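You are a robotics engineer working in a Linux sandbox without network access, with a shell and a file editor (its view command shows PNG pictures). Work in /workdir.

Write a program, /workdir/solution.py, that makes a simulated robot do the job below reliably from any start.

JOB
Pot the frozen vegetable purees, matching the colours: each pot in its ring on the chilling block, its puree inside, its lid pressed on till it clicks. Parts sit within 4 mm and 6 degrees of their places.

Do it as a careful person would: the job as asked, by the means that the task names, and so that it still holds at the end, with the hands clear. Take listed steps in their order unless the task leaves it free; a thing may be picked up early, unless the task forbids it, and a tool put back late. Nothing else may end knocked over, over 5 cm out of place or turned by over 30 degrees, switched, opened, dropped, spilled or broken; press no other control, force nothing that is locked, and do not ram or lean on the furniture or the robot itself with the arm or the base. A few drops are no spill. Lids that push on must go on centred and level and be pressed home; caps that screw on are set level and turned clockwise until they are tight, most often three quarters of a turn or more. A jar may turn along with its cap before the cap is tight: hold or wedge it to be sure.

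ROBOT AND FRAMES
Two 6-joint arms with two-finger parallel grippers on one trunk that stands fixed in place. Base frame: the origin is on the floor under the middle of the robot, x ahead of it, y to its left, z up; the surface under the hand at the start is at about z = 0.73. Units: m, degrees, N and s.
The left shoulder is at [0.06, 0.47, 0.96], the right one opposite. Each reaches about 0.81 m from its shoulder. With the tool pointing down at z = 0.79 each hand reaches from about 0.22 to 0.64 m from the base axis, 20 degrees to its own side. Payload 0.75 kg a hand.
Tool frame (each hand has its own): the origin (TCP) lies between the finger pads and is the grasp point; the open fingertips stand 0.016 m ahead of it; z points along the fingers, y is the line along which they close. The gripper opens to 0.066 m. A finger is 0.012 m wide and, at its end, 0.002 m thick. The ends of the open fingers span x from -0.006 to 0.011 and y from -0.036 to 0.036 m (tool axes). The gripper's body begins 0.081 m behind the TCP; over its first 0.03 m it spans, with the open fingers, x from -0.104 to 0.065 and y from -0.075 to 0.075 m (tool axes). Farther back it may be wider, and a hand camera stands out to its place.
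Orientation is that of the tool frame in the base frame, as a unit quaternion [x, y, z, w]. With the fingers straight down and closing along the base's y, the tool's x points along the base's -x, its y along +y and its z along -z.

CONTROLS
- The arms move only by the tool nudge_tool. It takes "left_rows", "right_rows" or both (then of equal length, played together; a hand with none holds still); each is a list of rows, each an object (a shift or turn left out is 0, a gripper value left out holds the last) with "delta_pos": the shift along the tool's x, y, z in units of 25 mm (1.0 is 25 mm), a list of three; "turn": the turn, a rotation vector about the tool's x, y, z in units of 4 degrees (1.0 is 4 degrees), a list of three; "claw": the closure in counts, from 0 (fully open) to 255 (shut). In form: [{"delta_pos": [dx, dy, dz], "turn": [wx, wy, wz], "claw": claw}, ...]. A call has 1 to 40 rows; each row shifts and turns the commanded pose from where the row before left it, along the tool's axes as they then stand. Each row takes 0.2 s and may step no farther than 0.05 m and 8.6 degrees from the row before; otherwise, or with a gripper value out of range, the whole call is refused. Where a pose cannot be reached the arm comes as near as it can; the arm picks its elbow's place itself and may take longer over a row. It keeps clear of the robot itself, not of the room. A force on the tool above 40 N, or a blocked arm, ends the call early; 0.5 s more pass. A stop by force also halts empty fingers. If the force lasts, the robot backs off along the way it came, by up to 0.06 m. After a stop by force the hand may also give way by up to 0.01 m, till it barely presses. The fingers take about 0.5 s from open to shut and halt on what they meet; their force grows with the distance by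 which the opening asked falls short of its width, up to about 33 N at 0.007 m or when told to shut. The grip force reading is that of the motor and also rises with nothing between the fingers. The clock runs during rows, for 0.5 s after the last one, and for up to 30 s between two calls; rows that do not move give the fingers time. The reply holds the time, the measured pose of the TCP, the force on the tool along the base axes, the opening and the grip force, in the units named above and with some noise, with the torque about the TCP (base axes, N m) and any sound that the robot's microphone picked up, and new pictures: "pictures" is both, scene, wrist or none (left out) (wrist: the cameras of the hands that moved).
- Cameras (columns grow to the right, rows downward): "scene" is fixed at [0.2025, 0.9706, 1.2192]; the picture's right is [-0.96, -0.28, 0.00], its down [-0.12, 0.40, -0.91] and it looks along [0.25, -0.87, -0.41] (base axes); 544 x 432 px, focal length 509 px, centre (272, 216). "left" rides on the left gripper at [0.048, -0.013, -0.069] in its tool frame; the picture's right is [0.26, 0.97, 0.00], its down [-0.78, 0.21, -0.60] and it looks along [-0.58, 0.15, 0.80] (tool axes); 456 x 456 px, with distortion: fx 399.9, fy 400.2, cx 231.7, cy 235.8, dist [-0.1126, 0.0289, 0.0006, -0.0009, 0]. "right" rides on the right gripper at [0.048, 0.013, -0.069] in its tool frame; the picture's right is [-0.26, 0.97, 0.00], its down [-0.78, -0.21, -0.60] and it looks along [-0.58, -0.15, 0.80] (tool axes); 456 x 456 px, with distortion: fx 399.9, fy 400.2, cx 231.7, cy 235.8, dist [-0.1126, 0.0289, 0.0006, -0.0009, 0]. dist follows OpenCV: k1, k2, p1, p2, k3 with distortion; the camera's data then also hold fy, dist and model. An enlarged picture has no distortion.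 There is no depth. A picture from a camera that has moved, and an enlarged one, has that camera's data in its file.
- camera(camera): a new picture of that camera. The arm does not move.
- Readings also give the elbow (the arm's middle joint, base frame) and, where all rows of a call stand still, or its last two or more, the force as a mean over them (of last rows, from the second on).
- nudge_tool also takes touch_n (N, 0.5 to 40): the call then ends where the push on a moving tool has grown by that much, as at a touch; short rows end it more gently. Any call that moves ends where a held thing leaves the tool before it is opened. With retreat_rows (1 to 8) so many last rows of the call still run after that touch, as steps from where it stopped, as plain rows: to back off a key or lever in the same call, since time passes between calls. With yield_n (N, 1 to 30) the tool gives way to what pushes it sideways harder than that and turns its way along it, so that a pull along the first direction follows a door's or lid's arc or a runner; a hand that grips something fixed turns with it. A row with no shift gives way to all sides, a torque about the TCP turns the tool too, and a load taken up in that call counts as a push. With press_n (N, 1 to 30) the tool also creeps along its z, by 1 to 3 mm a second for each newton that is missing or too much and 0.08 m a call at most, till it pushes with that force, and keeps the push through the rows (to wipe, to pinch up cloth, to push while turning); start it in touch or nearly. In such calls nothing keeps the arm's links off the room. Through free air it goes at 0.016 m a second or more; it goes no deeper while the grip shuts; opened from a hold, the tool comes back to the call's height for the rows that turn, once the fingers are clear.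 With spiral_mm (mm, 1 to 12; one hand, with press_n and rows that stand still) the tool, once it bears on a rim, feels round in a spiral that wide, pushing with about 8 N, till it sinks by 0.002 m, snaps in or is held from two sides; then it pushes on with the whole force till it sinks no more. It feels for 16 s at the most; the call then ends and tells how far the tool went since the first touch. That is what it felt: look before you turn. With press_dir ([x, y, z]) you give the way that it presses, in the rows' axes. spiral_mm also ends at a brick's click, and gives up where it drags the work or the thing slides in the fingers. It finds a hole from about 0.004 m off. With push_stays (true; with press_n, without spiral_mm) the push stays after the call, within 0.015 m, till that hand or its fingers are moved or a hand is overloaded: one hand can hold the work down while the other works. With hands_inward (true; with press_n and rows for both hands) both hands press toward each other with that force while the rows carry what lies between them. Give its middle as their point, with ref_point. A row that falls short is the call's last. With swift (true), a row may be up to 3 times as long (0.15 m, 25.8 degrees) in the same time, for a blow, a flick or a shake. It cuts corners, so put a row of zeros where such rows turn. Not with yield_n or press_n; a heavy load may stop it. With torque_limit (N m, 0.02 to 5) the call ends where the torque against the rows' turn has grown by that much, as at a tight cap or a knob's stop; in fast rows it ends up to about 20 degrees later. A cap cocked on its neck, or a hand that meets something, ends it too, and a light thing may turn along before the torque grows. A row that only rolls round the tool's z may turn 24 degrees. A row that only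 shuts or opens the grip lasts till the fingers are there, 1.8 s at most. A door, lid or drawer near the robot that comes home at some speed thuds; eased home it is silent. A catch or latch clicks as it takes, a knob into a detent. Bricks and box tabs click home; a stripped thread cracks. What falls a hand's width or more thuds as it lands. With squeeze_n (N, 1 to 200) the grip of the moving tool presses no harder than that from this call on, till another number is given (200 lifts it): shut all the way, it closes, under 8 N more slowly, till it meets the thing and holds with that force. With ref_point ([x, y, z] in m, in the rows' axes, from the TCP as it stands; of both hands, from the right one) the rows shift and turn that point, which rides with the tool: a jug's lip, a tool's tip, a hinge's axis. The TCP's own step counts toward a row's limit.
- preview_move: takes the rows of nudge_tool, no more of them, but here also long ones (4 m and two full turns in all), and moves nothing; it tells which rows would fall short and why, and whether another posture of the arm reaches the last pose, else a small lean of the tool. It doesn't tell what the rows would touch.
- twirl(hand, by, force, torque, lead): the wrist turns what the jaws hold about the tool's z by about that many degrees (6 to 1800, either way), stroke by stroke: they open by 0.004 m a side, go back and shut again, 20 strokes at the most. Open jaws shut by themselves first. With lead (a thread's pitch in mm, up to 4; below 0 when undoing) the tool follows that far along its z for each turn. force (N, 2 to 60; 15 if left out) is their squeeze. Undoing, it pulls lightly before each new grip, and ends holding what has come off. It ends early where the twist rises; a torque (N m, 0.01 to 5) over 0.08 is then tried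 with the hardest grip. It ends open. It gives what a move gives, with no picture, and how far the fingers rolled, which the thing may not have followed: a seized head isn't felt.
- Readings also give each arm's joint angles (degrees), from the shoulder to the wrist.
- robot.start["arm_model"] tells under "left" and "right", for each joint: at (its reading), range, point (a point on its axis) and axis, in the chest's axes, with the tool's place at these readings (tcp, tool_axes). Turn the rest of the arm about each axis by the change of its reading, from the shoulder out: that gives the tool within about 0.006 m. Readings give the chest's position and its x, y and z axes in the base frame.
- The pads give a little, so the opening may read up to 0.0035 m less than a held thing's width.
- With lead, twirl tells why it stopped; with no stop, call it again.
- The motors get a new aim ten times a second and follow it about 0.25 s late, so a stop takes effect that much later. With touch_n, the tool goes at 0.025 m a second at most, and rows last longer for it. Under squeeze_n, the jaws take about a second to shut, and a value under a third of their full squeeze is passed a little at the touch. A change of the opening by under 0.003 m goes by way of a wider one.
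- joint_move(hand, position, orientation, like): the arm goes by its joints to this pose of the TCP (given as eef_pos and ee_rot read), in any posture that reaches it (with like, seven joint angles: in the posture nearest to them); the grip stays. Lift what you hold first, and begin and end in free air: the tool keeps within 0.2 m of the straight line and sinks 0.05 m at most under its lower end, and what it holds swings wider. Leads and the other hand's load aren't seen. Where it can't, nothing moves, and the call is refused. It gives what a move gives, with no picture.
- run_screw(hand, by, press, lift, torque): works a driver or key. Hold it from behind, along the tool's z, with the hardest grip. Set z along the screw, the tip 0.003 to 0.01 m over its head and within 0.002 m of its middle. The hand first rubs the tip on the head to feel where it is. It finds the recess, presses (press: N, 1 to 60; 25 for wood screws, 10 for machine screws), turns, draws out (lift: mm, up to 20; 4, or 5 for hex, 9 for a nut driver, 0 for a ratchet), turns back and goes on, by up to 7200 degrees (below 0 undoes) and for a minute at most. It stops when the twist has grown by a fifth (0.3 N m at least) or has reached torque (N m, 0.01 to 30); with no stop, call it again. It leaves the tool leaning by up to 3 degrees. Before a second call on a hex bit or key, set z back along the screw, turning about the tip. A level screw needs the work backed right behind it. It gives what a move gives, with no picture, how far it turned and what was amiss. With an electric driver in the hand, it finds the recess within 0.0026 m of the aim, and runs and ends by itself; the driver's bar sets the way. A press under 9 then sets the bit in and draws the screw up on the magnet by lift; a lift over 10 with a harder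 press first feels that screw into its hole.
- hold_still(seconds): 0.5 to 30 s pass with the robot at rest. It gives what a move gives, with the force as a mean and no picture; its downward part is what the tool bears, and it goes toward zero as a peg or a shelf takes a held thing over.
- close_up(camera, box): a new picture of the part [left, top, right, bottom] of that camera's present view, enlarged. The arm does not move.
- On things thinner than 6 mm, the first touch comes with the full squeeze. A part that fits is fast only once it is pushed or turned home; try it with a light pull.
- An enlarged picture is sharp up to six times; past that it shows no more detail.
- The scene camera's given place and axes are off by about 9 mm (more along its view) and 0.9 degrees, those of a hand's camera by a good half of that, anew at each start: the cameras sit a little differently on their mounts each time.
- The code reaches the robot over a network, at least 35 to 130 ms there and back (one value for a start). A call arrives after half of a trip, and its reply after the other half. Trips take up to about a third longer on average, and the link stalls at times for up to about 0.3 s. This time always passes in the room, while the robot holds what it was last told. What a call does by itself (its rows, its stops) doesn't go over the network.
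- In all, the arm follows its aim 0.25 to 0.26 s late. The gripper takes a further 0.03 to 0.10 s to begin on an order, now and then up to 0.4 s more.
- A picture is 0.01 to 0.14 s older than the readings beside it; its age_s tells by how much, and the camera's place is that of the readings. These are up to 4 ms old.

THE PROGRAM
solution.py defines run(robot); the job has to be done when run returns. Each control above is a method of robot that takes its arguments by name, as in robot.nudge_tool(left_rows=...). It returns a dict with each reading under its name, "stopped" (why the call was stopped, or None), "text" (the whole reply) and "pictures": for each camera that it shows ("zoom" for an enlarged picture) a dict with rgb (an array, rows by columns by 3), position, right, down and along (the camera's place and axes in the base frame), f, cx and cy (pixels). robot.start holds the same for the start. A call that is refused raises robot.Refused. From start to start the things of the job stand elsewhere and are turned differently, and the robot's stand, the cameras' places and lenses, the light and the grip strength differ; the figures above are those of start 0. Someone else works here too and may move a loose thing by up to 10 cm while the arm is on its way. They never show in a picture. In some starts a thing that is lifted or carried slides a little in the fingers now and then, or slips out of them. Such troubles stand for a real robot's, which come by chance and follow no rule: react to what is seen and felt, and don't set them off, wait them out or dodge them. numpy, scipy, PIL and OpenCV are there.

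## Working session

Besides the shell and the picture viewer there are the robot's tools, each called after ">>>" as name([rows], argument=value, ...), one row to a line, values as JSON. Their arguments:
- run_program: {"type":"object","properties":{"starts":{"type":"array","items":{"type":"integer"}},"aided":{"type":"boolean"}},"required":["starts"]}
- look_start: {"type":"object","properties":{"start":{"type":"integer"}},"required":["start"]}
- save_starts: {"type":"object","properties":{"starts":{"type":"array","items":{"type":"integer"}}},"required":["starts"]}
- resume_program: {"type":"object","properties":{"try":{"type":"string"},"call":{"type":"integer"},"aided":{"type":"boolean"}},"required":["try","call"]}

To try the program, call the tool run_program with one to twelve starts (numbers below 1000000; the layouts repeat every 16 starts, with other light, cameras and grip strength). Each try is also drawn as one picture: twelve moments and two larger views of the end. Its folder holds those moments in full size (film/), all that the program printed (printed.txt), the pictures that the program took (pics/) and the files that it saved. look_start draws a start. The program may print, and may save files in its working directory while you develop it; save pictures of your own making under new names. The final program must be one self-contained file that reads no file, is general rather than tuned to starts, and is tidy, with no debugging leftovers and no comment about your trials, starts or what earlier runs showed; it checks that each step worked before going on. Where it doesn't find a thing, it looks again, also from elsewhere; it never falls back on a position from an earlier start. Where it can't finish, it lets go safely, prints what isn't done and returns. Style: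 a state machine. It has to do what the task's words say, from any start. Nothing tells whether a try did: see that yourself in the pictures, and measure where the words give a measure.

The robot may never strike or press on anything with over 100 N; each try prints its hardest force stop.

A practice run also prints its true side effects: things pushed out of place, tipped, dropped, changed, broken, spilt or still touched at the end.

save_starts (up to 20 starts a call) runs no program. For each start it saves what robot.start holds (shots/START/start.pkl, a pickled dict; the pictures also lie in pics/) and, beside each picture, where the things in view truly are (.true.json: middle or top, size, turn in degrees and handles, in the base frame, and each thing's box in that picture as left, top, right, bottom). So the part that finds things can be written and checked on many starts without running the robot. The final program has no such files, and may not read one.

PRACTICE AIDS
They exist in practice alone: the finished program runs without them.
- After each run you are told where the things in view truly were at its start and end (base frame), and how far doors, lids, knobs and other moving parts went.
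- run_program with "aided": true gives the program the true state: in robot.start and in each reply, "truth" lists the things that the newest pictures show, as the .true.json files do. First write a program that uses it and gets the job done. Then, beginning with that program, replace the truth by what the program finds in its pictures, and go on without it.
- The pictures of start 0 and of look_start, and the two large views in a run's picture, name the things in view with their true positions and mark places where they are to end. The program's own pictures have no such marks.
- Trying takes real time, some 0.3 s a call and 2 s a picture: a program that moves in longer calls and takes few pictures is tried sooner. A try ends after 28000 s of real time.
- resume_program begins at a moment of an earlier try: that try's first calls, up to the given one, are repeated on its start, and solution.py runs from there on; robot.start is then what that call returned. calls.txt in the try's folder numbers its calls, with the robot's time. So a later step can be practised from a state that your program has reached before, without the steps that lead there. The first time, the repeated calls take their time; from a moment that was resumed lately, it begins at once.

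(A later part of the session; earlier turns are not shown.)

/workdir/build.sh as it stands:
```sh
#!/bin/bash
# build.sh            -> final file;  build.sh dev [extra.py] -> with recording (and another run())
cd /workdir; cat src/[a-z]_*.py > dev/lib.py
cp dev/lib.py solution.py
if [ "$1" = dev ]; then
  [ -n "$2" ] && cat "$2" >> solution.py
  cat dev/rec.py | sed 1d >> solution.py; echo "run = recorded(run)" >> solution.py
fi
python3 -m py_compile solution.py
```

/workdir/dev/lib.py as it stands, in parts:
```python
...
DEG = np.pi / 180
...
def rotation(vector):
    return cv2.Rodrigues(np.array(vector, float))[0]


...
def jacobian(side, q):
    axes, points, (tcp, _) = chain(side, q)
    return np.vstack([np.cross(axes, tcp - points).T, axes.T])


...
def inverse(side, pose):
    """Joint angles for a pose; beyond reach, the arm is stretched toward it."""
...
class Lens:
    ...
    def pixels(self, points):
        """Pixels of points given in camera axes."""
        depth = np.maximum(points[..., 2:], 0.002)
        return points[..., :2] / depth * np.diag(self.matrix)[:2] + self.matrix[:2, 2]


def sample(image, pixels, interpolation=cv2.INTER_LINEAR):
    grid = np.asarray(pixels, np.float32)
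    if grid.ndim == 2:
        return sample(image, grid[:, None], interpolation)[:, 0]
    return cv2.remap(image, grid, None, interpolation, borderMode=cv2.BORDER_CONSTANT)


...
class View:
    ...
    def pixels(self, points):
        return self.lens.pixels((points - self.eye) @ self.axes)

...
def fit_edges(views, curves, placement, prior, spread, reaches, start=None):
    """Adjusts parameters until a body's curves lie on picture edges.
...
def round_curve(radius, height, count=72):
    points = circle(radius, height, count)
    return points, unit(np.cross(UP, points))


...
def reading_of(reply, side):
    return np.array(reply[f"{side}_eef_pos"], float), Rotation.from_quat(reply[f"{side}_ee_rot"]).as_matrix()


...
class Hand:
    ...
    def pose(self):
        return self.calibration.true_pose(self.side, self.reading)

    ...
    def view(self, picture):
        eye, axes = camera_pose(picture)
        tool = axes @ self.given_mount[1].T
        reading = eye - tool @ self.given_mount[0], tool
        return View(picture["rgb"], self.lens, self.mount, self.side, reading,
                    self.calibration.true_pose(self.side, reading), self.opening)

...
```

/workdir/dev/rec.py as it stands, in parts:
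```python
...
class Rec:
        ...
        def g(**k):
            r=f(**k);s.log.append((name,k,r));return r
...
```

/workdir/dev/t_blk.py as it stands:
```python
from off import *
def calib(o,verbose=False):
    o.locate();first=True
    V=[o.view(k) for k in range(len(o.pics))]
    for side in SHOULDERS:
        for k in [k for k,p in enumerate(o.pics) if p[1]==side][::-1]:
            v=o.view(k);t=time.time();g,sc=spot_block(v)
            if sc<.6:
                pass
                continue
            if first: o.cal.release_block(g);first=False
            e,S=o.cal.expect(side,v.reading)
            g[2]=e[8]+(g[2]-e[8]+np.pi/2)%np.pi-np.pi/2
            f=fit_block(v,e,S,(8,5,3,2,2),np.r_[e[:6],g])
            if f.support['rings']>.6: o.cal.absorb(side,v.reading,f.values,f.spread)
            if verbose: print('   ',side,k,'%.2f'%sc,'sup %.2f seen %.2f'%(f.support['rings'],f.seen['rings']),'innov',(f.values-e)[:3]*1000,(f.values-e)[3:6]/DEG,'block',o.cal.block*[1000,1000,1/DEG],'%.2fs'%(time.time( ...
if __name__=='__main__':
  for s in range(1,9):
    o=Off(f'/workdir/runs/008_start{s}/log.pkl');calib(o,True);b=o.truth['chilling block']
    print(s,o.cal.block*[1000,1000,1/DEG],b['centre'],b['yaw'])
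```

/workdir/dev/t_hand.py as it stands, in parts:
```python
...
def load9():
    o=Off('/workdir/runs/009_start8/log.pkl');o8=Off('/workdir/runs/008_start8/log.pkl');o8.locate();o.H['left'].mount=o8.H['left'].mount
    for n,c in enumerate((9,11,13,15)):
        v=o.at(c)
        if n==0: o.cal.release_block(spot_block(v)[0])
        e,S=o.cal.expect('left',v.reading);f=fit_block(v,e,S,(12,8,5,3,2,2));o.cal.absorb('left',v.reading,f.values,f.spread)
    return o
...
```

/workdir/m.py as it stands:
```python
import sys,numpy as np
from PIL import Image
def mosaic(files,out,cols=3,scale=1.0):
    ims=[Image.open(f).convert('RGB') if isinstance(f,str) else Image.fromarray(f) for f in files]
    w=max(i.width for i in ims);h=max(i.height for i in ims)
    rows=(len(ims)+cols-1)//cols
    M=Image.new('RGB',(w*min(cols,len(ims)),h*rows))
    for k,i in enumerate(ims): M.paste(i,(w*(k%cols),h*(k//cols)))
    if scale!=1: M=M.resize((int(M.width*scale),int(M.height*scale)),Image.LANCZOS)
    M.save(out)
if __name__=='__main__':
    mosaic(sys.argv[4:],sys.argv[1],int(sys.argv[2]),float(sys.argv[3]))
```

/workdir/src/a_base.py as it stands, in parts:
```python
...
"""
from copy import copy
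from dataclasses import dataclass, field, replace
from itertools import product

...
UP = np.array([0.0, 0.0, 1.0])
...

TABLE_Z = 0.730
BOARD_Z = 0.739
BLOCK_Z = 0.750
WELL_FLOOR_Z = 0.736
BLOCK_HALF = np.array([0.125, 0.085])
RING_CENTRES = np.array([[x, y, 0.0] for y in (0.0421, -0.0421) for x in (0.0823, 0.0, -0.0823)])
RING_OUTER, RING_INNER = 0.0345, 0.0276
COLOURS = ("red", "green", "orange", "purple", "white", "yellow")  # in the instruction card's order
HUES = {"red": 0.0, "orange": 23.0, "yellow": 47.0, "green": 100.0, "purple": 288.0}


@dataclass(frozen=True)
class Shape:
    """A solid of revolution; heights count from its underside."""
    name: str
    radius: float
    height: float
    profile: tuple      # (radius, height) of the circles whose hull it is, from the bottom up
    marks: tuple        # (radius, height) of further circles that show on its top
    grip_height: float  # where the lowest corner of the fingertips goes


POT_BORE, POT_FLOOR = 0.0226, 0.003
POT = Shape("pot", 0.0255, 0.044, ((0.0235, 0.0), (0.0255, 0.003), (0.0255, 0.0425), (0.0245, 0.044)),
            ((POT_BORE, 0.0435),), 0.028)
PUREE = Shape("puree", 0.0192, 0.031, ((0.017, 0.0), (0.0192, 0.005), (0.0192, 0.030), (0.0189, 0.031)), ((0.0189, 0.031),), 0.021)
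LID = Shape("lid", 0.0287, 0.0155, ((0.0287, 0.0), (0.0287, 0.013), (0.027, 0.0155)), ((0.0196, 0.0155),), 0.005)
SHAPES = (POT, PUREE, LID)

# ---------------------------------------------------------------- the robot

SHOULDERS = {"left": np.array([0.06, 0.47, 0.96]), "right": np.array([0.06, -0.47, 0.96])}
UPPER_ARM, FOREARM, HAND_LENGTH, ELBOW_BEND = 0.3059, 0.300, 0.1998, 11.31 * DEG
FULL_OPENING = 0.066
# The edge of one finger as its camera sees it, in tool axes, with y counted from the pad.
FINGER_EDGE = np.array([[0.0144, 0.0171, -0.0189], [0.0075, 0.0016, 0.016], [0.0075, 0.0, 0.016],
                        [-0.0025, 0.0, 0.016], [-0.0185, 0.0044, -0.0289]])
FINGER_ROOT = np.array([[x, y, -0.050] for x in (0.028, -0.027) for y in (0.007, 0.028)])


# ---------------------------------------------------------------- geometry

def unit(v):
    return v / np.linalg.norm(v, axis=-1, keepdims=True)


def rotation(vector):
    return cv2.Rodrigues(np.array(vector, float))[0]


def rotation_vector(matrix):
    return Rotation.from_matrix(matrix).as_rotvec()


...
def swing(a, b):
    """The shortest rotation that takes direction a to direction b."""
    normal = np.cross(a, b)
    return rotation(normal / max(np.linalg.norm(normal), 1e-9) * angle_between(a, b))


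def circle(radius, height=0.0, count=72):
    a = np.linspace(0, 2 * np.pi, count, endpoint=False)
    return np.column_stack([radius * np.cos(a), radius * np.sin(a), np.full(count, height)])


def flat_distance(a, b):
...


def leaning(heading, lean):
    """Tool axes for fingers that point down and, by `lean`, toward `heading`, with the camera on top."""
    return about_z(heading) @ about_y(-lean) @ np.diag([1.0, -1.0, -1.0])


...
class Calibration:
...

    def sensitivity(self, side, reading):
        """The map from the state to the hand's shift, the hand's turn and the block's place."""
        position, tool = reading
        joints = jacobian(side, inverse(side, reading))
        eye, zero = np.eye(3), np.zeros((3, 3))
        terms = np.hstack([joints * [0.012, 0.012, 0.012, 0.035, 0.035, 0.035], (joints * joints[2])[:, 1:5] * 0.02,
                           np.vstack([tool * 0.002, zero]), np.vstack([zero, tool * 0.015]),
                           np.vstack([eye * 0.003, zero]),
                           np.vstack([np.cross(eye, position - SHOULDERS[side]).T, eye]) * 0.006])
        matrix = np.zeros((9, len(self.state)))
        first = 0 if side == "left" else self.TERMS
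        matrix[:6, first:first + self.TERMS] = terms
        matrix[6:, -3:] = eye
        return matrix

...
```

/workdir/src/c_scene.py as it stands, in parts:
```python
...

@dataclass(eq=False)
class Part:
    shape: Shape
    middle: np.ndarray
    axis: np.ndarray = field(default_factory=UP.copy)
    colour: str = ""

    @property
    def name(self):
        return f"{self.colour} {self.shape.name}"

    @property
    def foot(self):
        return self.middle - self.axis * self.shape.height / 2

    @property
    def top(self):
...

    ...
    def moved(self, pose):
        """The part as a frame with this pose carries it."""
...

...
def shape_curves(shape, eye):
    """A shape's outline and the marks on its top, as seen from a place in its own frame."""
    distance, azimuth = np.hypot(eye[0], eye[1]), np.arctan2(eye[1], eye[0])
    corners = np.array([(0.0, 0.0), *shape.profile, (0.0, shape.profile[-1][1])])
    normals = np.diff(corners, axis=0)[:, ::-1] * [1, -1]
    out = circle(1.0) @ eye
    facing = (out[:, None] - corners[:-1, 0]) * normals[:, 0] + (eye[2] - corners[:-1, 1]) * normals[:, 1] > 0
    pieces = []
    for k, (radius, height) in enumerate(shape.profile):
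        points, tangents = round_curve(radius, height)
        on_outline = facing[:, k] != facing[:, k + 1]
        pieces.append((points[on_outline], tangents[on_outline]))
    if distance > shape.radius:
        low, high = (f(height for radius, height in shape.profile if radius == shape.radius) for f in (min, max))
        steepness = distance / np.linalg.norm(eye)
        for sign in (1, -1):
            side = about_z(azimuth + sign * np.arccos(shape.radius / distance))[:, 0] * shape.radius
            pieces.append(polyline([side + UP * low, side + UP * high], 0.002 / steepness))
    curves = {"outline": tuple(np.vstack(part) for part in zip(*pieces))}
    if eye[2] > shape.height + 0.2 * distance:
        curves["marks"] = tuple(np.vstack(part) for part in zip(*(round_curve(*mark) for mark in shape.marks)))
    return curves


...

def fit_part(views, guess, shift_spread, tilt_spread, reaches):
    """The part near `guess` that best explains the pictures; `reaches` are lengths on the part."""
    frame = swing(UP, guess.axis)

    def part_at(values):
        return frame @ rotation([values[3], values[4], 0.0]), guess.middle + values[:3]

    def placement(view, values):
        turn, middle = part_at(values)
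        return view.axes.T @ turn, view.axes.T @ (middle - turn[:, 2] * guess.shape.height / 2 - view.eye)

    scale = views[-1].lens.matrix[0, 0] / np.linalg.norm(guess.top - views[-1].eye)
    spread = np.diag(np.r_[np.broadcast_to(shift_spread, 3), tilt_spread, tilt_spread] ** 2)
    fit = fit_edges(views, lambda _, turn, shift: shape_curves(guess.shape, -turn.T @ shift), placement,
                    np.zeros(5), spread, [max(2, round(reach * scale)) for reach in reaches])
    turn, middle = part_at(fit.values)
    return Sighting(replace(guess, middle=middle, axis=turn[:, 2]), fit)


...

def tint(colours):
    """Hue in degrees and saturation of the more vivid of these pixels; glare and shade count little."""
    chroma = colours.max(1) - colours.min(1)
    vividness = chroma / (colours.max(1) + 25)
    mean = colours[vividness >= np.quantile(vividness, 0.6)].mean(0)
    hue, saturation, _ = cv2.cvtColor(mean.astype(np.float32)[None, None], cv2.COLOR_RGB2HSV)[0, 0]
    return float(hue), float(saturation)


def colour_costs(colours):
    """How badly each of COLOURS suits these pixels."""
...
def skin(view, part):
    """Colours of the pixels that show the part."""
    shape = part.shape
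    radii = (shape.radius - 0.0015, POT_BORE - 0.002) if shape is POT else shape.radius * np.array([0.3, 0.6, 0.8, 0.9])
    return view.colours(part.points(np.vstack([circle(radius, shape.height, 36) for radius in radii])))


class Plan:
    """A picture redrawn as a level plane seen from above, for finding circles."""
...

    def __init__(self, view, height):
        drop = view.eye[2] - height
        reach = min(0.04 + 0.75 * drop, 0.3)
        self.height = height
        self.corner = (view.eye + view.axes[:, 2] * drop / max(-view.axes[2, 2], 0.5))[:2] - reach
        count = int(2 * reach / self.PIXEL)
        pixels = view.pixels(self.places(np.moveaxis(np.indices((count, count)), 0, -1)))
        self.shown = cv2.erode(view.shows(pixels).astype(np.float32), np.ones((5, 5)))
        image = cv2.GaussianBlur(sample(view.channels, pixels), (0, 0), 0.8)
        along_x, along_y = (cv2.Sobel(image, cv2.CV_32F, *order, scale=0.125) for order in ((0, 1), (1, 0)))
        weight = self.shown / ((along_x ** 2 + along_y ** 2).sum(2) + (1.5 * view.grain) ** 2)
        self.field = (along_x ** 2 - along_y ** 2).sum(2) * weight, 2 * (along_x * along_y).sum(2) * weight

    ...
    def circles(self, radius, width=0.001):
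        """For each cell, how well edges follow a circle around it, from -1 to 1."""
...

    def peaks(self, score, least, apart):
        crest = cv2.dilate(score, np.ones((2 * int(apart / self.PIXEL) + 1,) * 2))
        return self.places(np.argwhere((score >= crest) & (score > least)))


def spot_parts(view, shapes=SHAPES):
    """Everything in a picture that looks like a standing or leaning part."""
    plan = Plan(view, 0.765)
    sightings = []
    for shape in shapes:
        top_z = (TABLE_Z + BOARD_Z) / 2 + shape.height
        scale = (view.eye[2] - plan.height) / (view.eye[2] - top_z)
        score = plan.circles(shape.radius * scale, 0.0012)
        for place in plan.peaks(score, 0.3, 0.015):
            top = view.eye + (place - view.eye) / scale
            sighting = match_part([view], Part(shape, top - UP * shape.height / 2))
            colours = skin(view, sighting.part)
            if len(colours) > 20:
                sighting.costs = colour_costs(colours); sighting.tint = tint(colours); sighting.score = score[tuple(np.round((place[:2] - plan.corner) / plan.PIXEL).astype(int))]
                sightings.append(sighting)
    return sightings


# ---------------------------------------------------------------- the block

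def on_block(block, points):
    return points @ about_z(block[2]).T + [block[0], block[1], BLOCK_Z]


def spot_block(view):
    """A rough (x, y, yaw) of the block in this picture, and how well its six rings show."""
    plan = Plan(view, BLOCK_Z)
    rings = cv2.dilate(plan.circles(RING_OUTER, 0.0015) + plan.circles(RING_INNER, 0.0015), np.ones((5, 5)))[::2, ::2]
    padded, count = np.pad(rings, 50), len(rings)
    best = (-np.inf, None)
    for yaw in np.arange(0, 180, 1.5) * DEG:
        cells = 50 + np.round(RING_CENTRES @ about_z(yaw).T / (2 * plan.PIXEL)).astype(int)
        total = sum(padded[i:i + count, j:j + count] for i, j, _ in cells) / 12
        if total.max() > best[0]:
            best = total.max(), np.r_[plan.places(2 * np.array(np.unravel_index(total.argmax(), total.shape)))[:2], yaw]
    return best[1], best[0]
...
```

View /workdir/v/a.png

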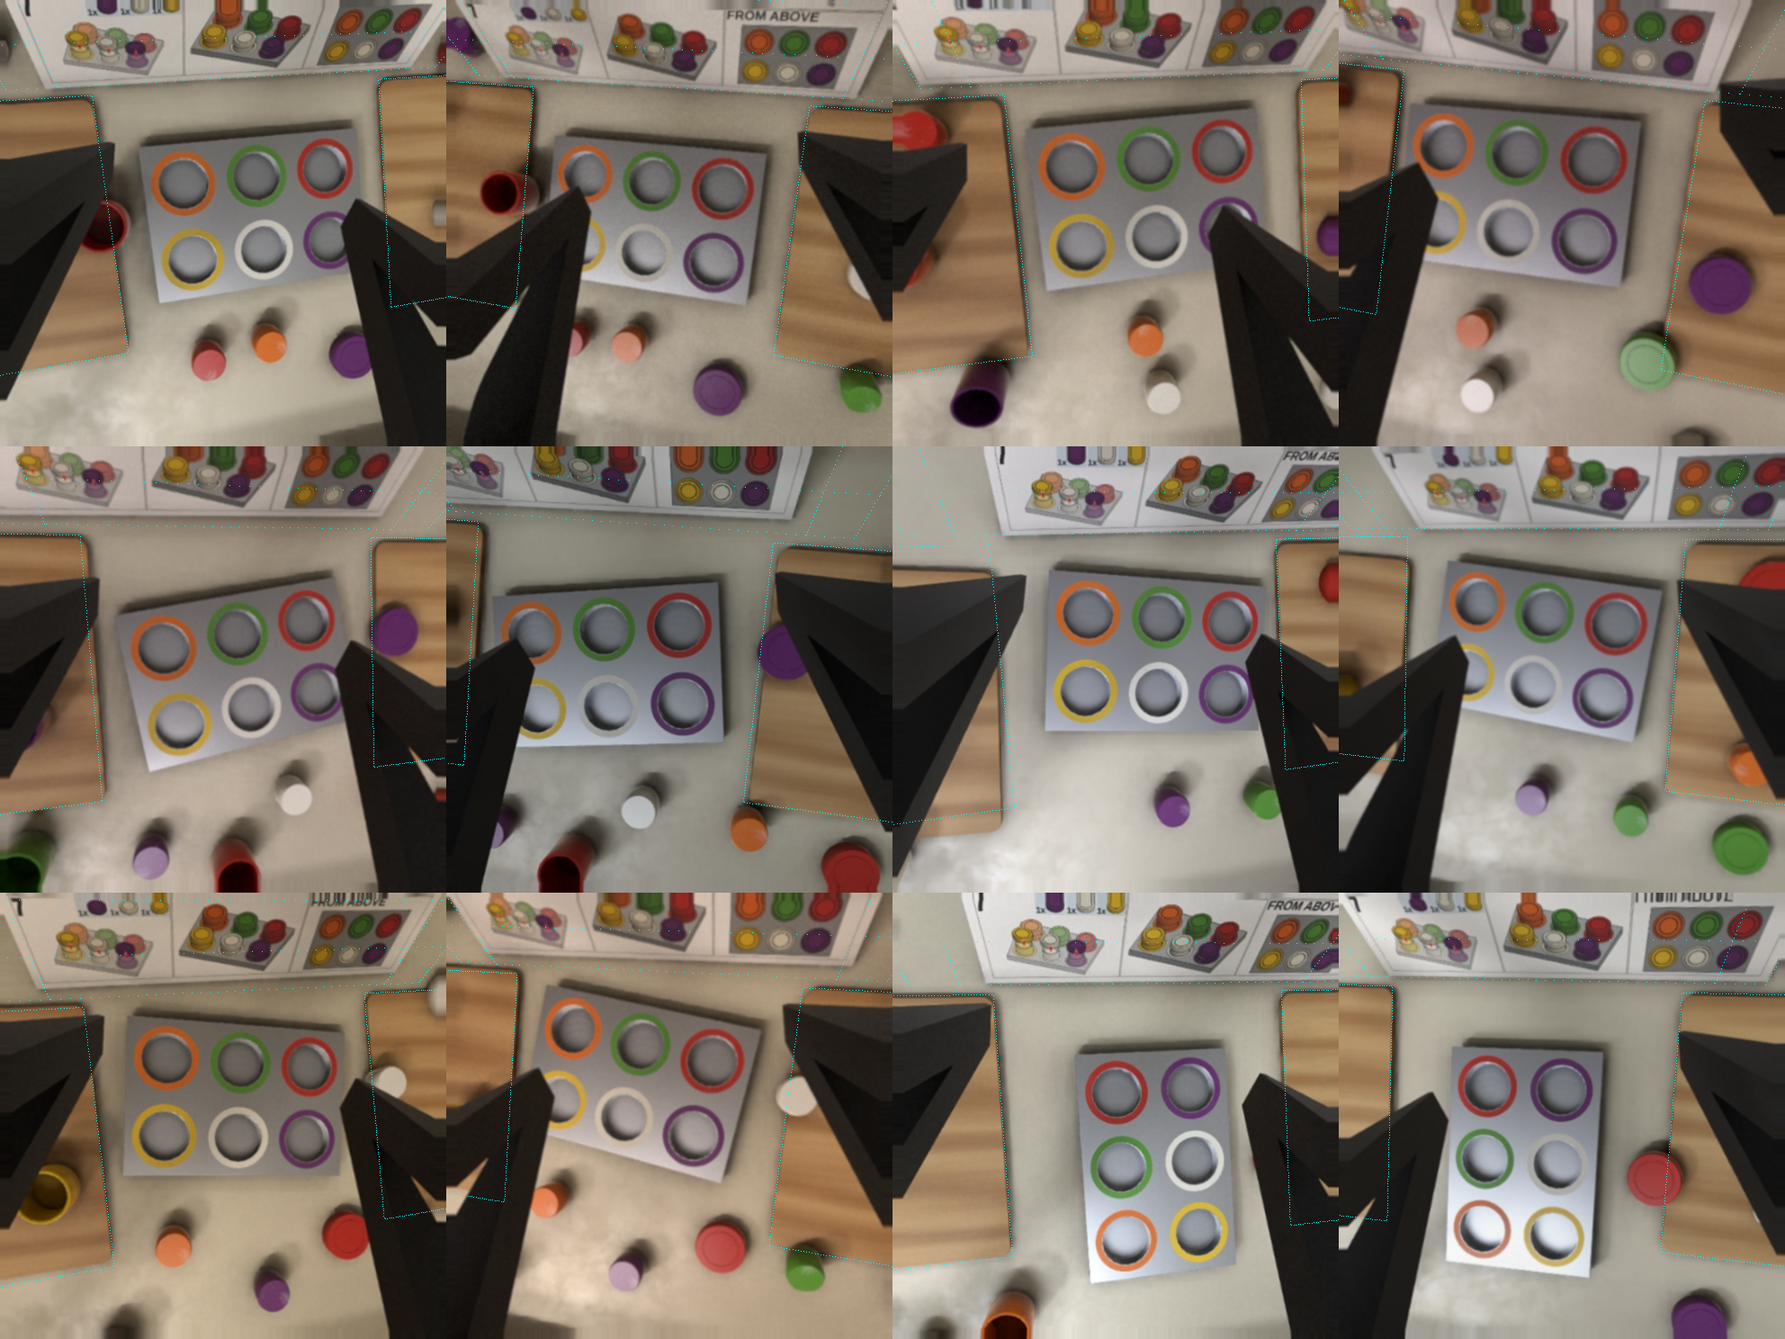

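```bash
cd /workdir/dev && cat dyn.py | head -40; cat > t_press.py <<'EOF'
from off import *
L=pickle.load(open('/workdir/runs/009_start8/log.pkl','rb'))
cmd=None
for i,(m,k,r) in enumerate(L):
    if m=='joint_move': cmd=np.array(k['position']),Rotation.from_quat(k['orientation']).as_matrix() if k['hand']=='left' else None
    if m=='joint_move' and k['hand']=='right': cmd=keep
    if m=='nudge_tool' and 'left_rows' in k:
        p,R=cmd
        for row in k['left_rows']:
            p=p+R@np.array(row.get('delta_pos',[0,0,0]))*.025;R=R@rotation(np.array(row.get('turn',[0,0,0]))*4*DEG)
        cmd=p,R
        if i in (41,42,43,114,115,116,117,118,119):
            q=inverse('left',reading_of(r,'left'));c=inverse('left',cmd)
            tau=jacobian('left',q).T@np.r_[r['left_force'],r['left_wrist_torque']]
            print(i,'lag',(q-c)/DEG,'tau',tau)
    keep=cmd
EOF
python3 t_press.py
```

```text
import pickle,sys
sys.path.insert(0,'/workdir/dev')
from lib import *
np.set_printoptions(precision=2,suppress=True,linewidth=220)
def trace(path,side):
    log=pickle.load(open(path,'rb'));cmd=None;out=[]
    for i,(m,k,r) in enumerate(log):
        if m=='start': cmd=reading_of(r,side)
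        elif m=='joint_move' and k['hand']==side:
            cmd=np.array(k['position']),Rotation.from_quat(k['orientation']).as_matrix()
            out.append((i,[inverse(side,cmd)],inverse(side,reading_of(r,side)),r))
        elif m=='nudge_tool' and side+'_rows' in k:
            qs=[]
            for row in k[side+'_rows']:
                cmd=cmd[0]+cmd[1]@np.array(row.get('delta_pos',[0,0,0]))*.025, cmd[1]@rotation(np.array(row.get('turn',[0,0,0]))*4*DEG)
                qs.append(inverse(side,cmd))
            out.append((i,qs,inverse(side,reading_of(r,side)),r))
    return out
if __name__=='__main__':
    T=trace(sys.argv[1],sys.argv[2]);prev=None
    for i,qs,q,r in T[int(sys.argv[3]):int(sys.argv[4])]:
        if prev is not None:
            print('%3d n=%2d t=%6.1f'%(i,len(qs),r['time']),'dcmd',(qs[-1]-prev[0])/DEG,'dq',(q-prev[1])/DEG,'lag',(q-qs[-1])/DEG)
        prev=qs[-1],q
41 lag [0.38 0.48 0.9  0.14 0.16 0.  ] tau [ 1.19 -0.29  1.4   0.06  0.95  0.04]
42 lag [ 0.29  0.23 -0.15 -0.37  0.45  0.81] tau [ 0.5  -2.68 -1.13  0.18  0.04  0.07]
43 lag [ 0.27 -0.38  0.07  0.48  0.44  0.31] tau [ 0.27 -5.92 -1.77  0.29  0.26  0.14]
114 lag [-0.29  0.37  1.18  0.36 -0.28 -0.74] tau [-0.22  0.15  1.8  -0.1   1.14 -0.04]
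115 lag [-0.27  0.41  0.13 -0.08 -0.09  0.06] tau [-0.09 -1.51 -1.17 -0.   -0.29  0.03]
116 lag [ 0.3   0.63 -0.1  -0.21  0.33  0.47] tau [ 0.59 -0.76 -0.23  0.19  0.08  0.04]
117 lag [ 0.24 -0.28 -0.19  0.18  0.62  0.4 ] tau [ 0.47 -5.59 -1.81  0.16  0.6   0.01]
118 lag [-0.25 -1.31 -0.22  0.26  0.83 -0.31] tau [-0.36 -8.72 -1.49 -0.02  1.56  0.03]
119 lag [ 0.28 -2.9  -0.28  0.45  0.81 -0.1 ] tau [  0.45 -14.08  -2.49   0.32   2.37   0.08]
```

```bash
cd /workdir && python3 - <<'EOF'
import re
s=open('src/a_base.py').read()
old=s[s.index('TABLE_Z = 0.730'):s.index('# ---------------------------------------------------------------- the robot')]
new='''TABLE_Z = 0.730
BOARD_Z = 0.739
BOARDS = [(np.array([0.533, y]), np.array([0.142, 0.140])) for y in (0.305, -0.305)]  # middle and half size
CARD_FOOT_X, CARD_HALF_WIDTH, CARD_LEAN = 0.683, 0.215, 27 * DEG
BLOCK_Z = 0.750
BLOCK_HALF = np.array([0.125, 0.085])
RING_CENTRES = np.array([[x, y, 0.0] for y in (0.0421, -0.0421) for x in (0.0823, 0.0, -0.0823)])
RING_OUTER, RING_INNER = 0.0345, 0.0276
COLOURS = ("red", "green", "orange", "purple", "white", "yellow")  # in the instruction card's order
HUES = {"red": 0.0, "orange": 23.0, "yellow": 47.0, "green": 100.0, "purple": 288.0}


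@dataclass(frozen=True)
class Shape:
    """A solid of revolution; heights on it count from its underside."""
    name: str
    radius: float
    height: float
    profile: tuple      # (radius, height) of the circles whose hull it is, from the bottom up
    mark: tuple         # (radius, height) of the circle that shows on its top
    floor: tuple        # the same for the circle that shows through that one, if it is hollow
    grip_height: float  # where the lowest corner of the fingertips goes
    entry_z: float      # z of its underside where it enters its seat,
    release_z: float    # where it is let go,
    seat_z: float       # and where it then rests


POT = Shape("pot", 0.0255, 0.044, ((0.0235, 0.0), (0.0255, 0.003), (0.0255, 0.0425), (0.0245, 0.044)),
            mark=(0.0226, 0.0435), floor=(0.0225, 0.003),
            grip_height=0.028, entry_z=0.750, release_z=0.736, seat_z=0.736)
PUREE = Shape("puree", 0.0192, 0.031, ((0.017, 0.0), (0.0192, 0.005), (0.0192, 0.030), (0.0189, 0.031)),
              mark=(0.0189, 0.031), floor=(),
              grip_height=0.021, entry_z=0.780, release_z=0.763, seat_z=0.739)
LID = Shape("lid", 0.0287, 0.0155, ((0.0287, 0.0), (0.0287, 0.013), (0.027, 0.0155)),
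            mark=(0.0196, 0.0155), floor=(),
            grip_height=0.005, entry_z=0.780, release_z=0.770, seat_z=0.770)
SHAPES = (POT, PUREE, LID)
FILLED_POT = replace(POT, floor=())

'''
s=s.replace(old,new)
s=s.replace('''FINGER_ROOT = np.array([[x, y, -0.050] for x in (0.028, -0.027) for y in (0.007, 0.028)])
''','''FINGER_ROOT = np.array([[x, y, -0.050] for x in (0.028, -0.027) for y in (0.007, 0.028)])
FINGER_CORNER = np.array([-0.0025, 0.0, 0.016])
# Points on the open hand, in tool axes, each with the room it needs around it.
HAND_HULL = np.array([[x, side * y, z, room] for side in (1, -1) for xs, ys, z, room in (
    ((-0.005, 0.008), (0.035,), 0.016, 0.001),              # fingertips
    ((-0.012, 0.012), (0.036, 0.044), -0.006, 0.003),       # fingers
    ((-0.019, 0.015), (0.038, 0.051), -0.028, 0.003),
    ((-0.028, 0.028), (0.040, 0.061), -0.050, 0.005),
    ((-0.024, 0.033), (0.015, 0.045, 0.076), -0.075, 0.008),  # rail
    ((-0.104, -0.08, -0.055), (0.007, 0.022), -0.097, 0.010),  # housing
    ((-0.114,), (0.007, 0.022), -0.122, 0.010),
    ((0.066,), (0.022,), -0.075, 0.010),                    # camera
) for x in xs for y in ys])
PLATFORM_X, PLATFORM_Z = 0.19, 0.85
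''')
s=s.replace('''def leaning(heading, lean):''','''def raised(pose, rise, direction=UP):
    return pose[0] + rise * direction, pose[1]


def leaning(heading, lean):''')
s=s.replace('''    def sensitivity(self, side, reading):''','''    def loosen_block(self):
        """Allows for the block having been nudged."""
        self.spread[-3:, -3:] += np.diag([0.0006 ** 2, 0.0006 ** 2, (0.2 * DEG) ** 2])

    def sensitivity(self, side, reading):''')
s=s.replace('''from copy import copy
from dataclasses import dataclass, field, replace
''','''from collections import Counter
from copy import copy
from dataclasses import dataclass, field, replace
from enum import Enum, auto
''')
open('src/a_base.py','w').write(s)

s=open('src/c_scene.py').read()
s=s.replace('''        curves["marks"] = tuple(np.vstack(part) for part in zip(*(round_curve(*mark) for mark in shape.marks)))
''','''        curves["mark"] = round_curve(*shape.mark)
        if shape.floor:
            points, tangents = round_curve(*shape.floor)
            at_mouth = points + (eye - points) * (shape.height - shape.floor[1]) / (eye[2] - shape.floor[1])
            in_sight = np.hypot(at_mouth[:, 0], at_mouth[:, 1]) < shape.mark[0] - 0.0015
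            if in_sight.sum() > 12:
                curves["floor"] = points[in_sight], tangents[in_sight]
''')
old=s[s.index('@dataclass\nclass Sighting'):s.index('def fit_part')]
s=s.replace(old,'''@dataclass
class Sighting:
    part: Part
    fit: Fit
    costs: np.ndarray = None  # how badly each of COLOURS suits it

    @property
    def quality(self):
        """How convincingly the shape shows in the picture, from 0 to 1."""
        support, seen = self.fit.support, self.fit.seen
        inner = [support[name] for name in ("mark", "floor") if seen.get(name, 0) > 0.3] or [support["outline"]]
        return (0.6 * support["outline"] + 0.4 * np.mean(inner)) * min(1.0, 0.4 + seen["outline"])


''')
s=s.replace('''(shape.radius - 0.0015, POT_BORE - 0.002) if shape is POT else''','''(shape.radius - 0.0015, shape.mark[0] - 0.002) if shape.floor else''')
old=s[s.index('    def __init__(self, view, height):'):s.index('        count = int(2 * reach')]
s=s.replace(old,'''    def __init__(self, view, height, middle=None, reach=None):
        if middle is None:
            drop = view.eye[2] - height
            middle, reach = view.eye + view.axes[:, 2] * drop / max(-view.axes[2, 2], 0.5), min(0.04 + 0.75 * drop, 0.3)
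        self.height, self.corner = height, middle[:2] - reach
''')
old=s[s.index('    def peaks(self'):s.index('# ---------------------------------------------------------------- the block')]
s=s.replace(old,'''    def peaks(self, score, least, apart):
        """The places where a score is highest, best first."""
        crest = cv2.dilate(score, np.ones((2 * int(apart / self.PIXEL) + 1,) * 2))
        cells = np.argwhere((score >= crest) & (score > least))
        return self.places(cells[np.argsort(-score[tuple(cells.T)])])


def spot_parts(view, ground_z, possible):
    """Everything in a picture that looks like a part standing or leaning at a `possible` place."""
    plan = Plan(view, ground_z + 0.03)
    sightings = []
    for shape in SHAPES:
        scale = (view.eye[2] - plan.height) / (view.eye[2] - ground_z - shape.height)
        for place in plan.peaks(plan.circles(shape.radius * scale, 0.0012), 0.45, 0.015):
            middle = view.eye + (place - view.eye) / scale - UP * shape.height / 2
            if possible(middle):
                sighting = match_part(view, Part(shape, middle))
                colours = skin(view, sighting.part)
                if sighting.quality > 0.55 and len(colours) > 30 and abs(sighting.part.foot[2] - ground_z) < 0.016:
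                    sightings.append(replace(sighting, costs=colour_costs(colours)))
    return sightings


def one_each(sightings):
    """Merges the sightings of each thing. A puree's circle also fits inside a pot or a lid, so those go first."""
    groups = []
    for sighting in sorted(sightings, key=lambda s: 0.3 * (s.part.shape is PUREE) - s.quality):
        group = next((g for g in groups if flat_distance(g[0].part.middle, sighting.part.middle) < 0.035), None)
        if group is None:
            groups.append([sighting])
        elif group[0].part.shape is sighting.part.shape:
            group.append(sighting)
    return [replace(group[0], costs=np.mean([s.costs for s in group], axis=0)) for group in groups]


def find_part(view, guess, within, may_tip=True):
    """The best sighting of a part whose top is within some distance of the guess's, if there is a fair one."""
    shape = guess.shape
    plan = Plan(view, guess.top[2], guess.top, within + shape.radius + 0.006)
    score = plan.circles(shape.radius, 0.0012)
    if shape.name == POT.name:
        score = (score + plan.circles(shape.mark[0], 0.0012)) / 2
    places = [place for place in plan.peaks(score, 0.2, 0.002) if flat_distance(place, guess.top) < within]
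    best = None
    for place in places[:3]:
        start = replace(guess, middle=guess.middle + place - guess.top)
        sighting = match_part(view, start) if may_tip else fit_part(view, start, 0.004, 0.5 * DEG, FINE_REACHES)
        if best is None or sighting.quality > best.quality:
            best = sighting
        if best.quality > 0.85:
            break
    return best if best and best.quality > 0.55 else None


''')
old=s[s.index('def fit_part'):s.index('def tint')]
s=s.replace(old,'''FINE_REACHES = (0.002, 0.0015, 0.001, 0.001, 0.0005)


def fit_part(view, guess, shift_spread, tilt_spread, reaches):
    """The part near `guess` that best explains a picture; `reaches` are lengths on the part."""
    frame = swing(UP, guess.axis)

    def part_at(values):
        return frame @ rotation([values[3], values[4], 0.0]), guess.middle + values[:3]

    def placement(_, values):
        turn, middle = part_at(values)
        return view.axes.T @ turn, view.axes.T @ (middle - turn[:, 2] * guess.shape.height / 2 - view.eye)

    scale = view.lens.matrix[0, 0] / np.linalg.norm(guess.top - view.eye)
    spread = np.diag(np.array([shift_spread] * 3 + [tilt_spread] * 2) ** 2)
    fit = fit_edges([view], lambda _, turn, shift: shape_curves(guess.shape, -turn.T @ shift), placement,
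                    np.zeros(5), spread, [max(2, round(reach * scale)) for reach in reaches])
    turn, middle = part_at(fit.values)
    return Sighting(replace(guess, middle=middle, axis=turn[:, 2]), fit)


def match_part(view, guess):
    """Fits a part whose top is roughly known: as it is guessed or, if that does poorly, tipped in any direction."""
    best = fit_part(view, guess, 0.006, (2.0 if guess.shape.floor else 0.5) * DEG, FINE_REACHES)
    to_beat = best.quality + 0.06
    for direction in circle(1.0, count=6):
        if to_beat > 0.97:
            break
        axis = swing(UP, guess.axis) @ rotation(direction * 13 * DEG) @ UP
        tipped = replace(best.part, middle=best.part.top - axis * guess.shape.height / 2, axis=axis)
        trial = fit_part(view, tipped, 0.006, 6 * DEG, (0.003,) + FINE_REACHES)
        if trial.quality > to_beat:
            best, to_beat = trial, trial.quality
    return best


''')
open('src/c_scene.py','w').write(s)
EOF
./build.sh && cd dev && cat > t_hand2.py <<'EOF'
from t_hand import *
o=load9();ims=[];rng=np.random.default_rng(0)
for c,sh,foot in ((19,POT,[.416,.513,.73]),(22,POT,None),(24,POT,None),(26,POT,None),(33,POT,None),(35,POT,None),(37,POT,None),(44,POT,None),(52,PUREE,[.314,.227,.73]),(82,LID,[.608,.116,.73]),(84,LID,[.608,.116,.73]),(87,LID,None),(91,LID,None),(98,LID,None),(100,LID,None),(102,LID,None),(109,LID,None)):
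    v=o.at(c)
    if foot is None:
        R=leaning(0,30*DEG);p=Part(sh,np.array([-.001,0,.014])+R.T@UP*(sh.height/2-sh.grip_height),R.T@UP).moved(v.pose)
    else: p=Part(sh,np.array(foot)+UP*sh.height/2)
    for k in range(2):
        t=time.time();g=replace(p,middle=p.middle+rng.normal(size=3)*.0025*k);s=find_part(v,g,.015)
        print(c,sh.name,s and ('q %.2f'%s.quality,{k:round(float(x),2) for k,x in s.fit.support.items()},rotation_vector(swing(p.axis,s.part.axis))@v.pose[1]/DEG,(s.part.middle-p.middle)@v.pose[1]*1000),'%.2f'%(time.time()-t))
EOF
python3 t_hand2.py
```

```text
19 pot ('q 1.00', {'outline': 1.0, 'mark': 1.0, 'floor': 1.0}, array([0.3 , 0.61, 0.18]), array([ 1.71, -0.16, -0.66])) 0.02
19 pot ('q 1.00', {'outline': 1.0, 'mark': 1.0, 'floor': 1.0}, array([0.3 , 0.6 , 0.18]), array([ 1.71, -0.16, -0.67])) 0.02
22 pot ('q 0.62', {'outline': 0.43, 'mark': 0.79, 'floor': 1.0}, array([0.31, 0.85, 0.18]), array([2.61, 1.23, 1.13])) 0.13
22 pot ('q 0.61', {'outline': 0.43, 'mark': 0.75, 'floor': 1.0}, array([0.3 , 0.85, 0.17]), array([2.61, 1.23, 1.12])) 0.15
24 pot ('q 0.75', {'outline': 0.79, 'mark': 0.4, 'floor': 0.99}, array([0.78, 0.73, 0.45]), array([ 2.64, -0.03,  0.83])) 0.14
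24 pot ('q 0.72', {'outline': 0.73, 'mark': 0.43, 'floor': 0.99}, array([0.78, 0.74, 0.45]), array([ 2.64, -0.03,  0.83])) 0.13
26 pot ('q 0.82', {'outline': 0.91, 'mark': 0.41, 'floor': 0.93}, array([0.86, 0.77, 0.5 ]), array([ 2.85, -0.02,  0.7 ])) 0.10
26 pot ('q 0.80', {'outline': 0.89, 'mark': 0.41, 'floor': 0.93}, array([0.86, 0.78, 0.5 ]), array([ 2.84, -0.02,  0.71])) 0.13
33 pot ('q 0.81', {'outline': 0.93, 'mark': 0.33, 'floor': 0.94}, array([1.06, 0.58, 0.61]), array([ 2.42, -0.14,  0.76])) 0.14
33 pot ('q 0.80', {'outline': 0.91, 'mark': 0.34, 'floor': 0.94}, array([1.06, 0.58, 0.61]), array([ 2.42, -0.13,  0.76])) 0.14
35 pot ('q 0.83', {'outline': 0.93, 'mark': 0.36, 'floor': 1.0}, array([1.1 , 0.48, 0.64]), array([ 2.47, -0.14,  0.76])) 0.22
35 pot ('q 0.83', {'outline': 0.93, 'mark': 0.36, 'floor': 1.0}, array([1.09, 0.47, 0.63]), array([ 2.46, -0.13,  0.77])) 0.25
37 pot ('q 0.79', {'outline': 0.86, 'mark': 0.39, 'floor': 1.0}, array([1.11, 0.5 , 0.64]), array([ 2.43, -0.09,  0.85])) 0.14
37 pot ('q 0.98', {'outline': 0.98, 'mark': 0.97, 'floor': 1.0}, array([1.05, 0.56, 0.61]), array([ 2.38, -0.12,  0.9 ])) 0.03
44 pot None 0.14
44 pot None 0.25
52 puree ('q 0.91', {'outline': 0.94, 'mark': 0.86}, array([0.07, 0.04, 0.04]), array([ 2.22, -0.31,  1.68])) 0.02
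52 puree ('q 0.92', {'outline': 0.97, 'mark': 0.85}, array([0.07, 0.05, 0.04]), array([ 2.22, -0.31,  1.7 ])) 0.02
82 lid ('q 0.94', {'outline': 1.0, 'mark': 0.86}, array([ -2.8 , -10.54,  -1.59]), array([ 0.76, -0.16, -0.32])) 0.10
82 lid ('q 0.93', {'outline': 0.99, 'mark': 0.83}, array([ -0.33, -11.1 ,  -0.18]), array([ 0.85, -0.24, -0.43])) 0.08
84 lid ('q 0.91', {'outline': 0.94, 'mark': 0.85}, array([ 0.31, -0.21,  0.18]), array([ 0.37, -0.37, -0.11])) 0.09
84 lid ('q 0.91', {'outline': 0.94, 'mark': 0.85}, array([ 0.29, -0.21,  0.17]), array([ 0.36, -0.36, -0.1 ])) 0.07
87 lid ('q 0.90', {'outline': 0.91, 'mark': 0.89}, array([0.62, 0.27, 0.36]), array([ 0.02, -0.  ,  1.03])) 0.09
87 lid ('q 0.90', {'outline': 0.9, 'mark': 0.89}, array([0.61, 0.28, 0.35]), array([ 0.03, -0.  ,  1.02])) 0.11
91 lid ('q 0.83', {'outline': 0.86, 'mark': 0.79}, array([ 0.46, -0.  ,  0.27]), array([-0.  , -0.11,  0.75])) 0.10
91 lid ('q 0.84', {'outline': 0.86, 'mark': 0.81}, array([0.46, 0.02, 0.27]), array([-0.  , -0.11,  0.74])) 0.30
98 lid ('q 0.85', {'outline': 0.93, 'mark': 0.74}, array([2.93, 0.1 , 1.69]), array([-0.27, -0.25,  0.57])) 0.11
98 lid ('q 0.85', {'outline': 0.93, 'mark': 0.74}, array([2.92, 0.1 , 1.69]), array([-0.27, -0.25,  0.58])) 0.11
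100 lid ('q 0.94', {'outline': 0.95, 'mark': 0.93}, array([ 1.6 , -1.63,  0.92]), array([-0.44, -0.1 ,  0.72])) 0.10
100 lid ('q 0.76', {'outline': 0.83, 'mark': 0.67}, array([-3.38, -4.54, -1.95]), array([-0.19, -0.44,  0.87])) 0.21
102 lid ('q 0.87', {'outline': 0.9, 'mark': 0.82}, array([0.43, 0.09, 0.25]), array([-0.48, -0.1 ,  0.99])) 0.08
102 lid ('q 0.92', {'outline': 0.93, 'mark': 0.9}, array([ 1.67, -0.45,  0.96]), array([-0.45, -0.12,  0.91])) 0.11
109 lid ('q 0.90', {'outline': 0.93, 'mark': 0.86}, array([0.7 , 0.07, 0.4 ]), array([-0.44, -0.17,  0.85])) 0.11
109 lid ('q 0.93', {'outline': 0.93, 'mark': 0.92}, array([0.7 , 0.08, 0.4 ]), array([-0.46, -0.15,  0.89])) 0.02
```

```bash
cd /workdir && grep -n "^def \|^class " src/c_scene.py && cd dev && cat > t_polar.py <<'EOF'
from t_hand import *
o=load9();ims=[]
for c,sh,foot in ((19,POT,[.416,.513,.73]),(22,POT,None),(37,POT,None),(44,POT,None),(82,LID,[.608,.116,.73]),(84,LID,[.608,.116,.73]),(100,LID,None),(52,PUREE,[.314,.227,.73])):
    v=o.at(c)
    if foot is None:
        R=leaning(0,30*DEG);p=Part(sh,np.array([-.001,0,.014])+R.T@UP*(sh.height/2-sh.grip_height)+(sh is POT)*np.array([.0025,.0012*(c==22),.0009]),R.T@UP).moved(v.pose)
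    else: p=Part(sh,np.array(foot)+UP*sh.height/2)
    s=fit_part(v,p,.004,(1 if sh is POT else .1)*DEG,FINE_REACHES);print(c,s.fit.support)
    r=np.arange(.0165,.031,.0001);P=np.stack([s.part.points(circle(x,sh.height,720)) for x in r])
    im=np.clip(sample(v.rgb,v.pixels(P))*1.6,0,255).astype(np.uint8)
    for x in (sh.mark[0],sh.radius,sh.profile[-1][0]): im[int(round((x-.0165)/.0001)),::12]=(0,255,255)
    ims.append(im)
mosaic(ims,'/workdir/v/a.png',2,1.2)
EOF
python3 t_polar.py
```

```text
6:class Part:
43:def shape_curves(shape, eye):
74:class Sighting:
90:def fit_part(view, guess, shift_spread, tilt_spread, reaches):
109:def match_part(view, guess):
124:def tint(colours):
133:def colour_costs(colours):
148:def skin(view, part):
155:class Plan:
194:def spot_parts(view, ground_z, possible):
210:def one_each(sightings):
222:def find_part(view, guess, within, may_tip=True):
243:def on_block(block, points):
247:def spot_block(view):
261:def fit_block(view, expected, spread, reaches, start=None):
19 {'outline': np.float64(1.0), 'mark': np.float64(1.0), 'floor': np.float64(1.0)}
22 {'outline': np.float64(0.43283582089552236), 'mark': np.float64(0.7916666666666666), 'floor': np.float64(1.0)}
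37 {'outline': np.float64(0.8571428571428571), 'mark': np.float64(0.4067796610169492), 'floor': np.float64(1.0)}
44 {'outline': np.float64(0.39285714285714285), 'mark': np.float64(0.5254237288135594), 'floor': np.float64(1.0)}
82 {'outline': np.float64(0.9583333333333334), 'mark': np.float64(0.5)}
84 {'outline': np.float64(0.9722222222222222), 'mark': np.float64(0.8055555555555556)}
100 {'outline': np.float64(0.8983050847457628), 'mark': np.float64(0.6527777777777778)}
52 {'outline': np.float64(0.9305555555555556), 'mark': np.float64(0.8333333333333334)}
```

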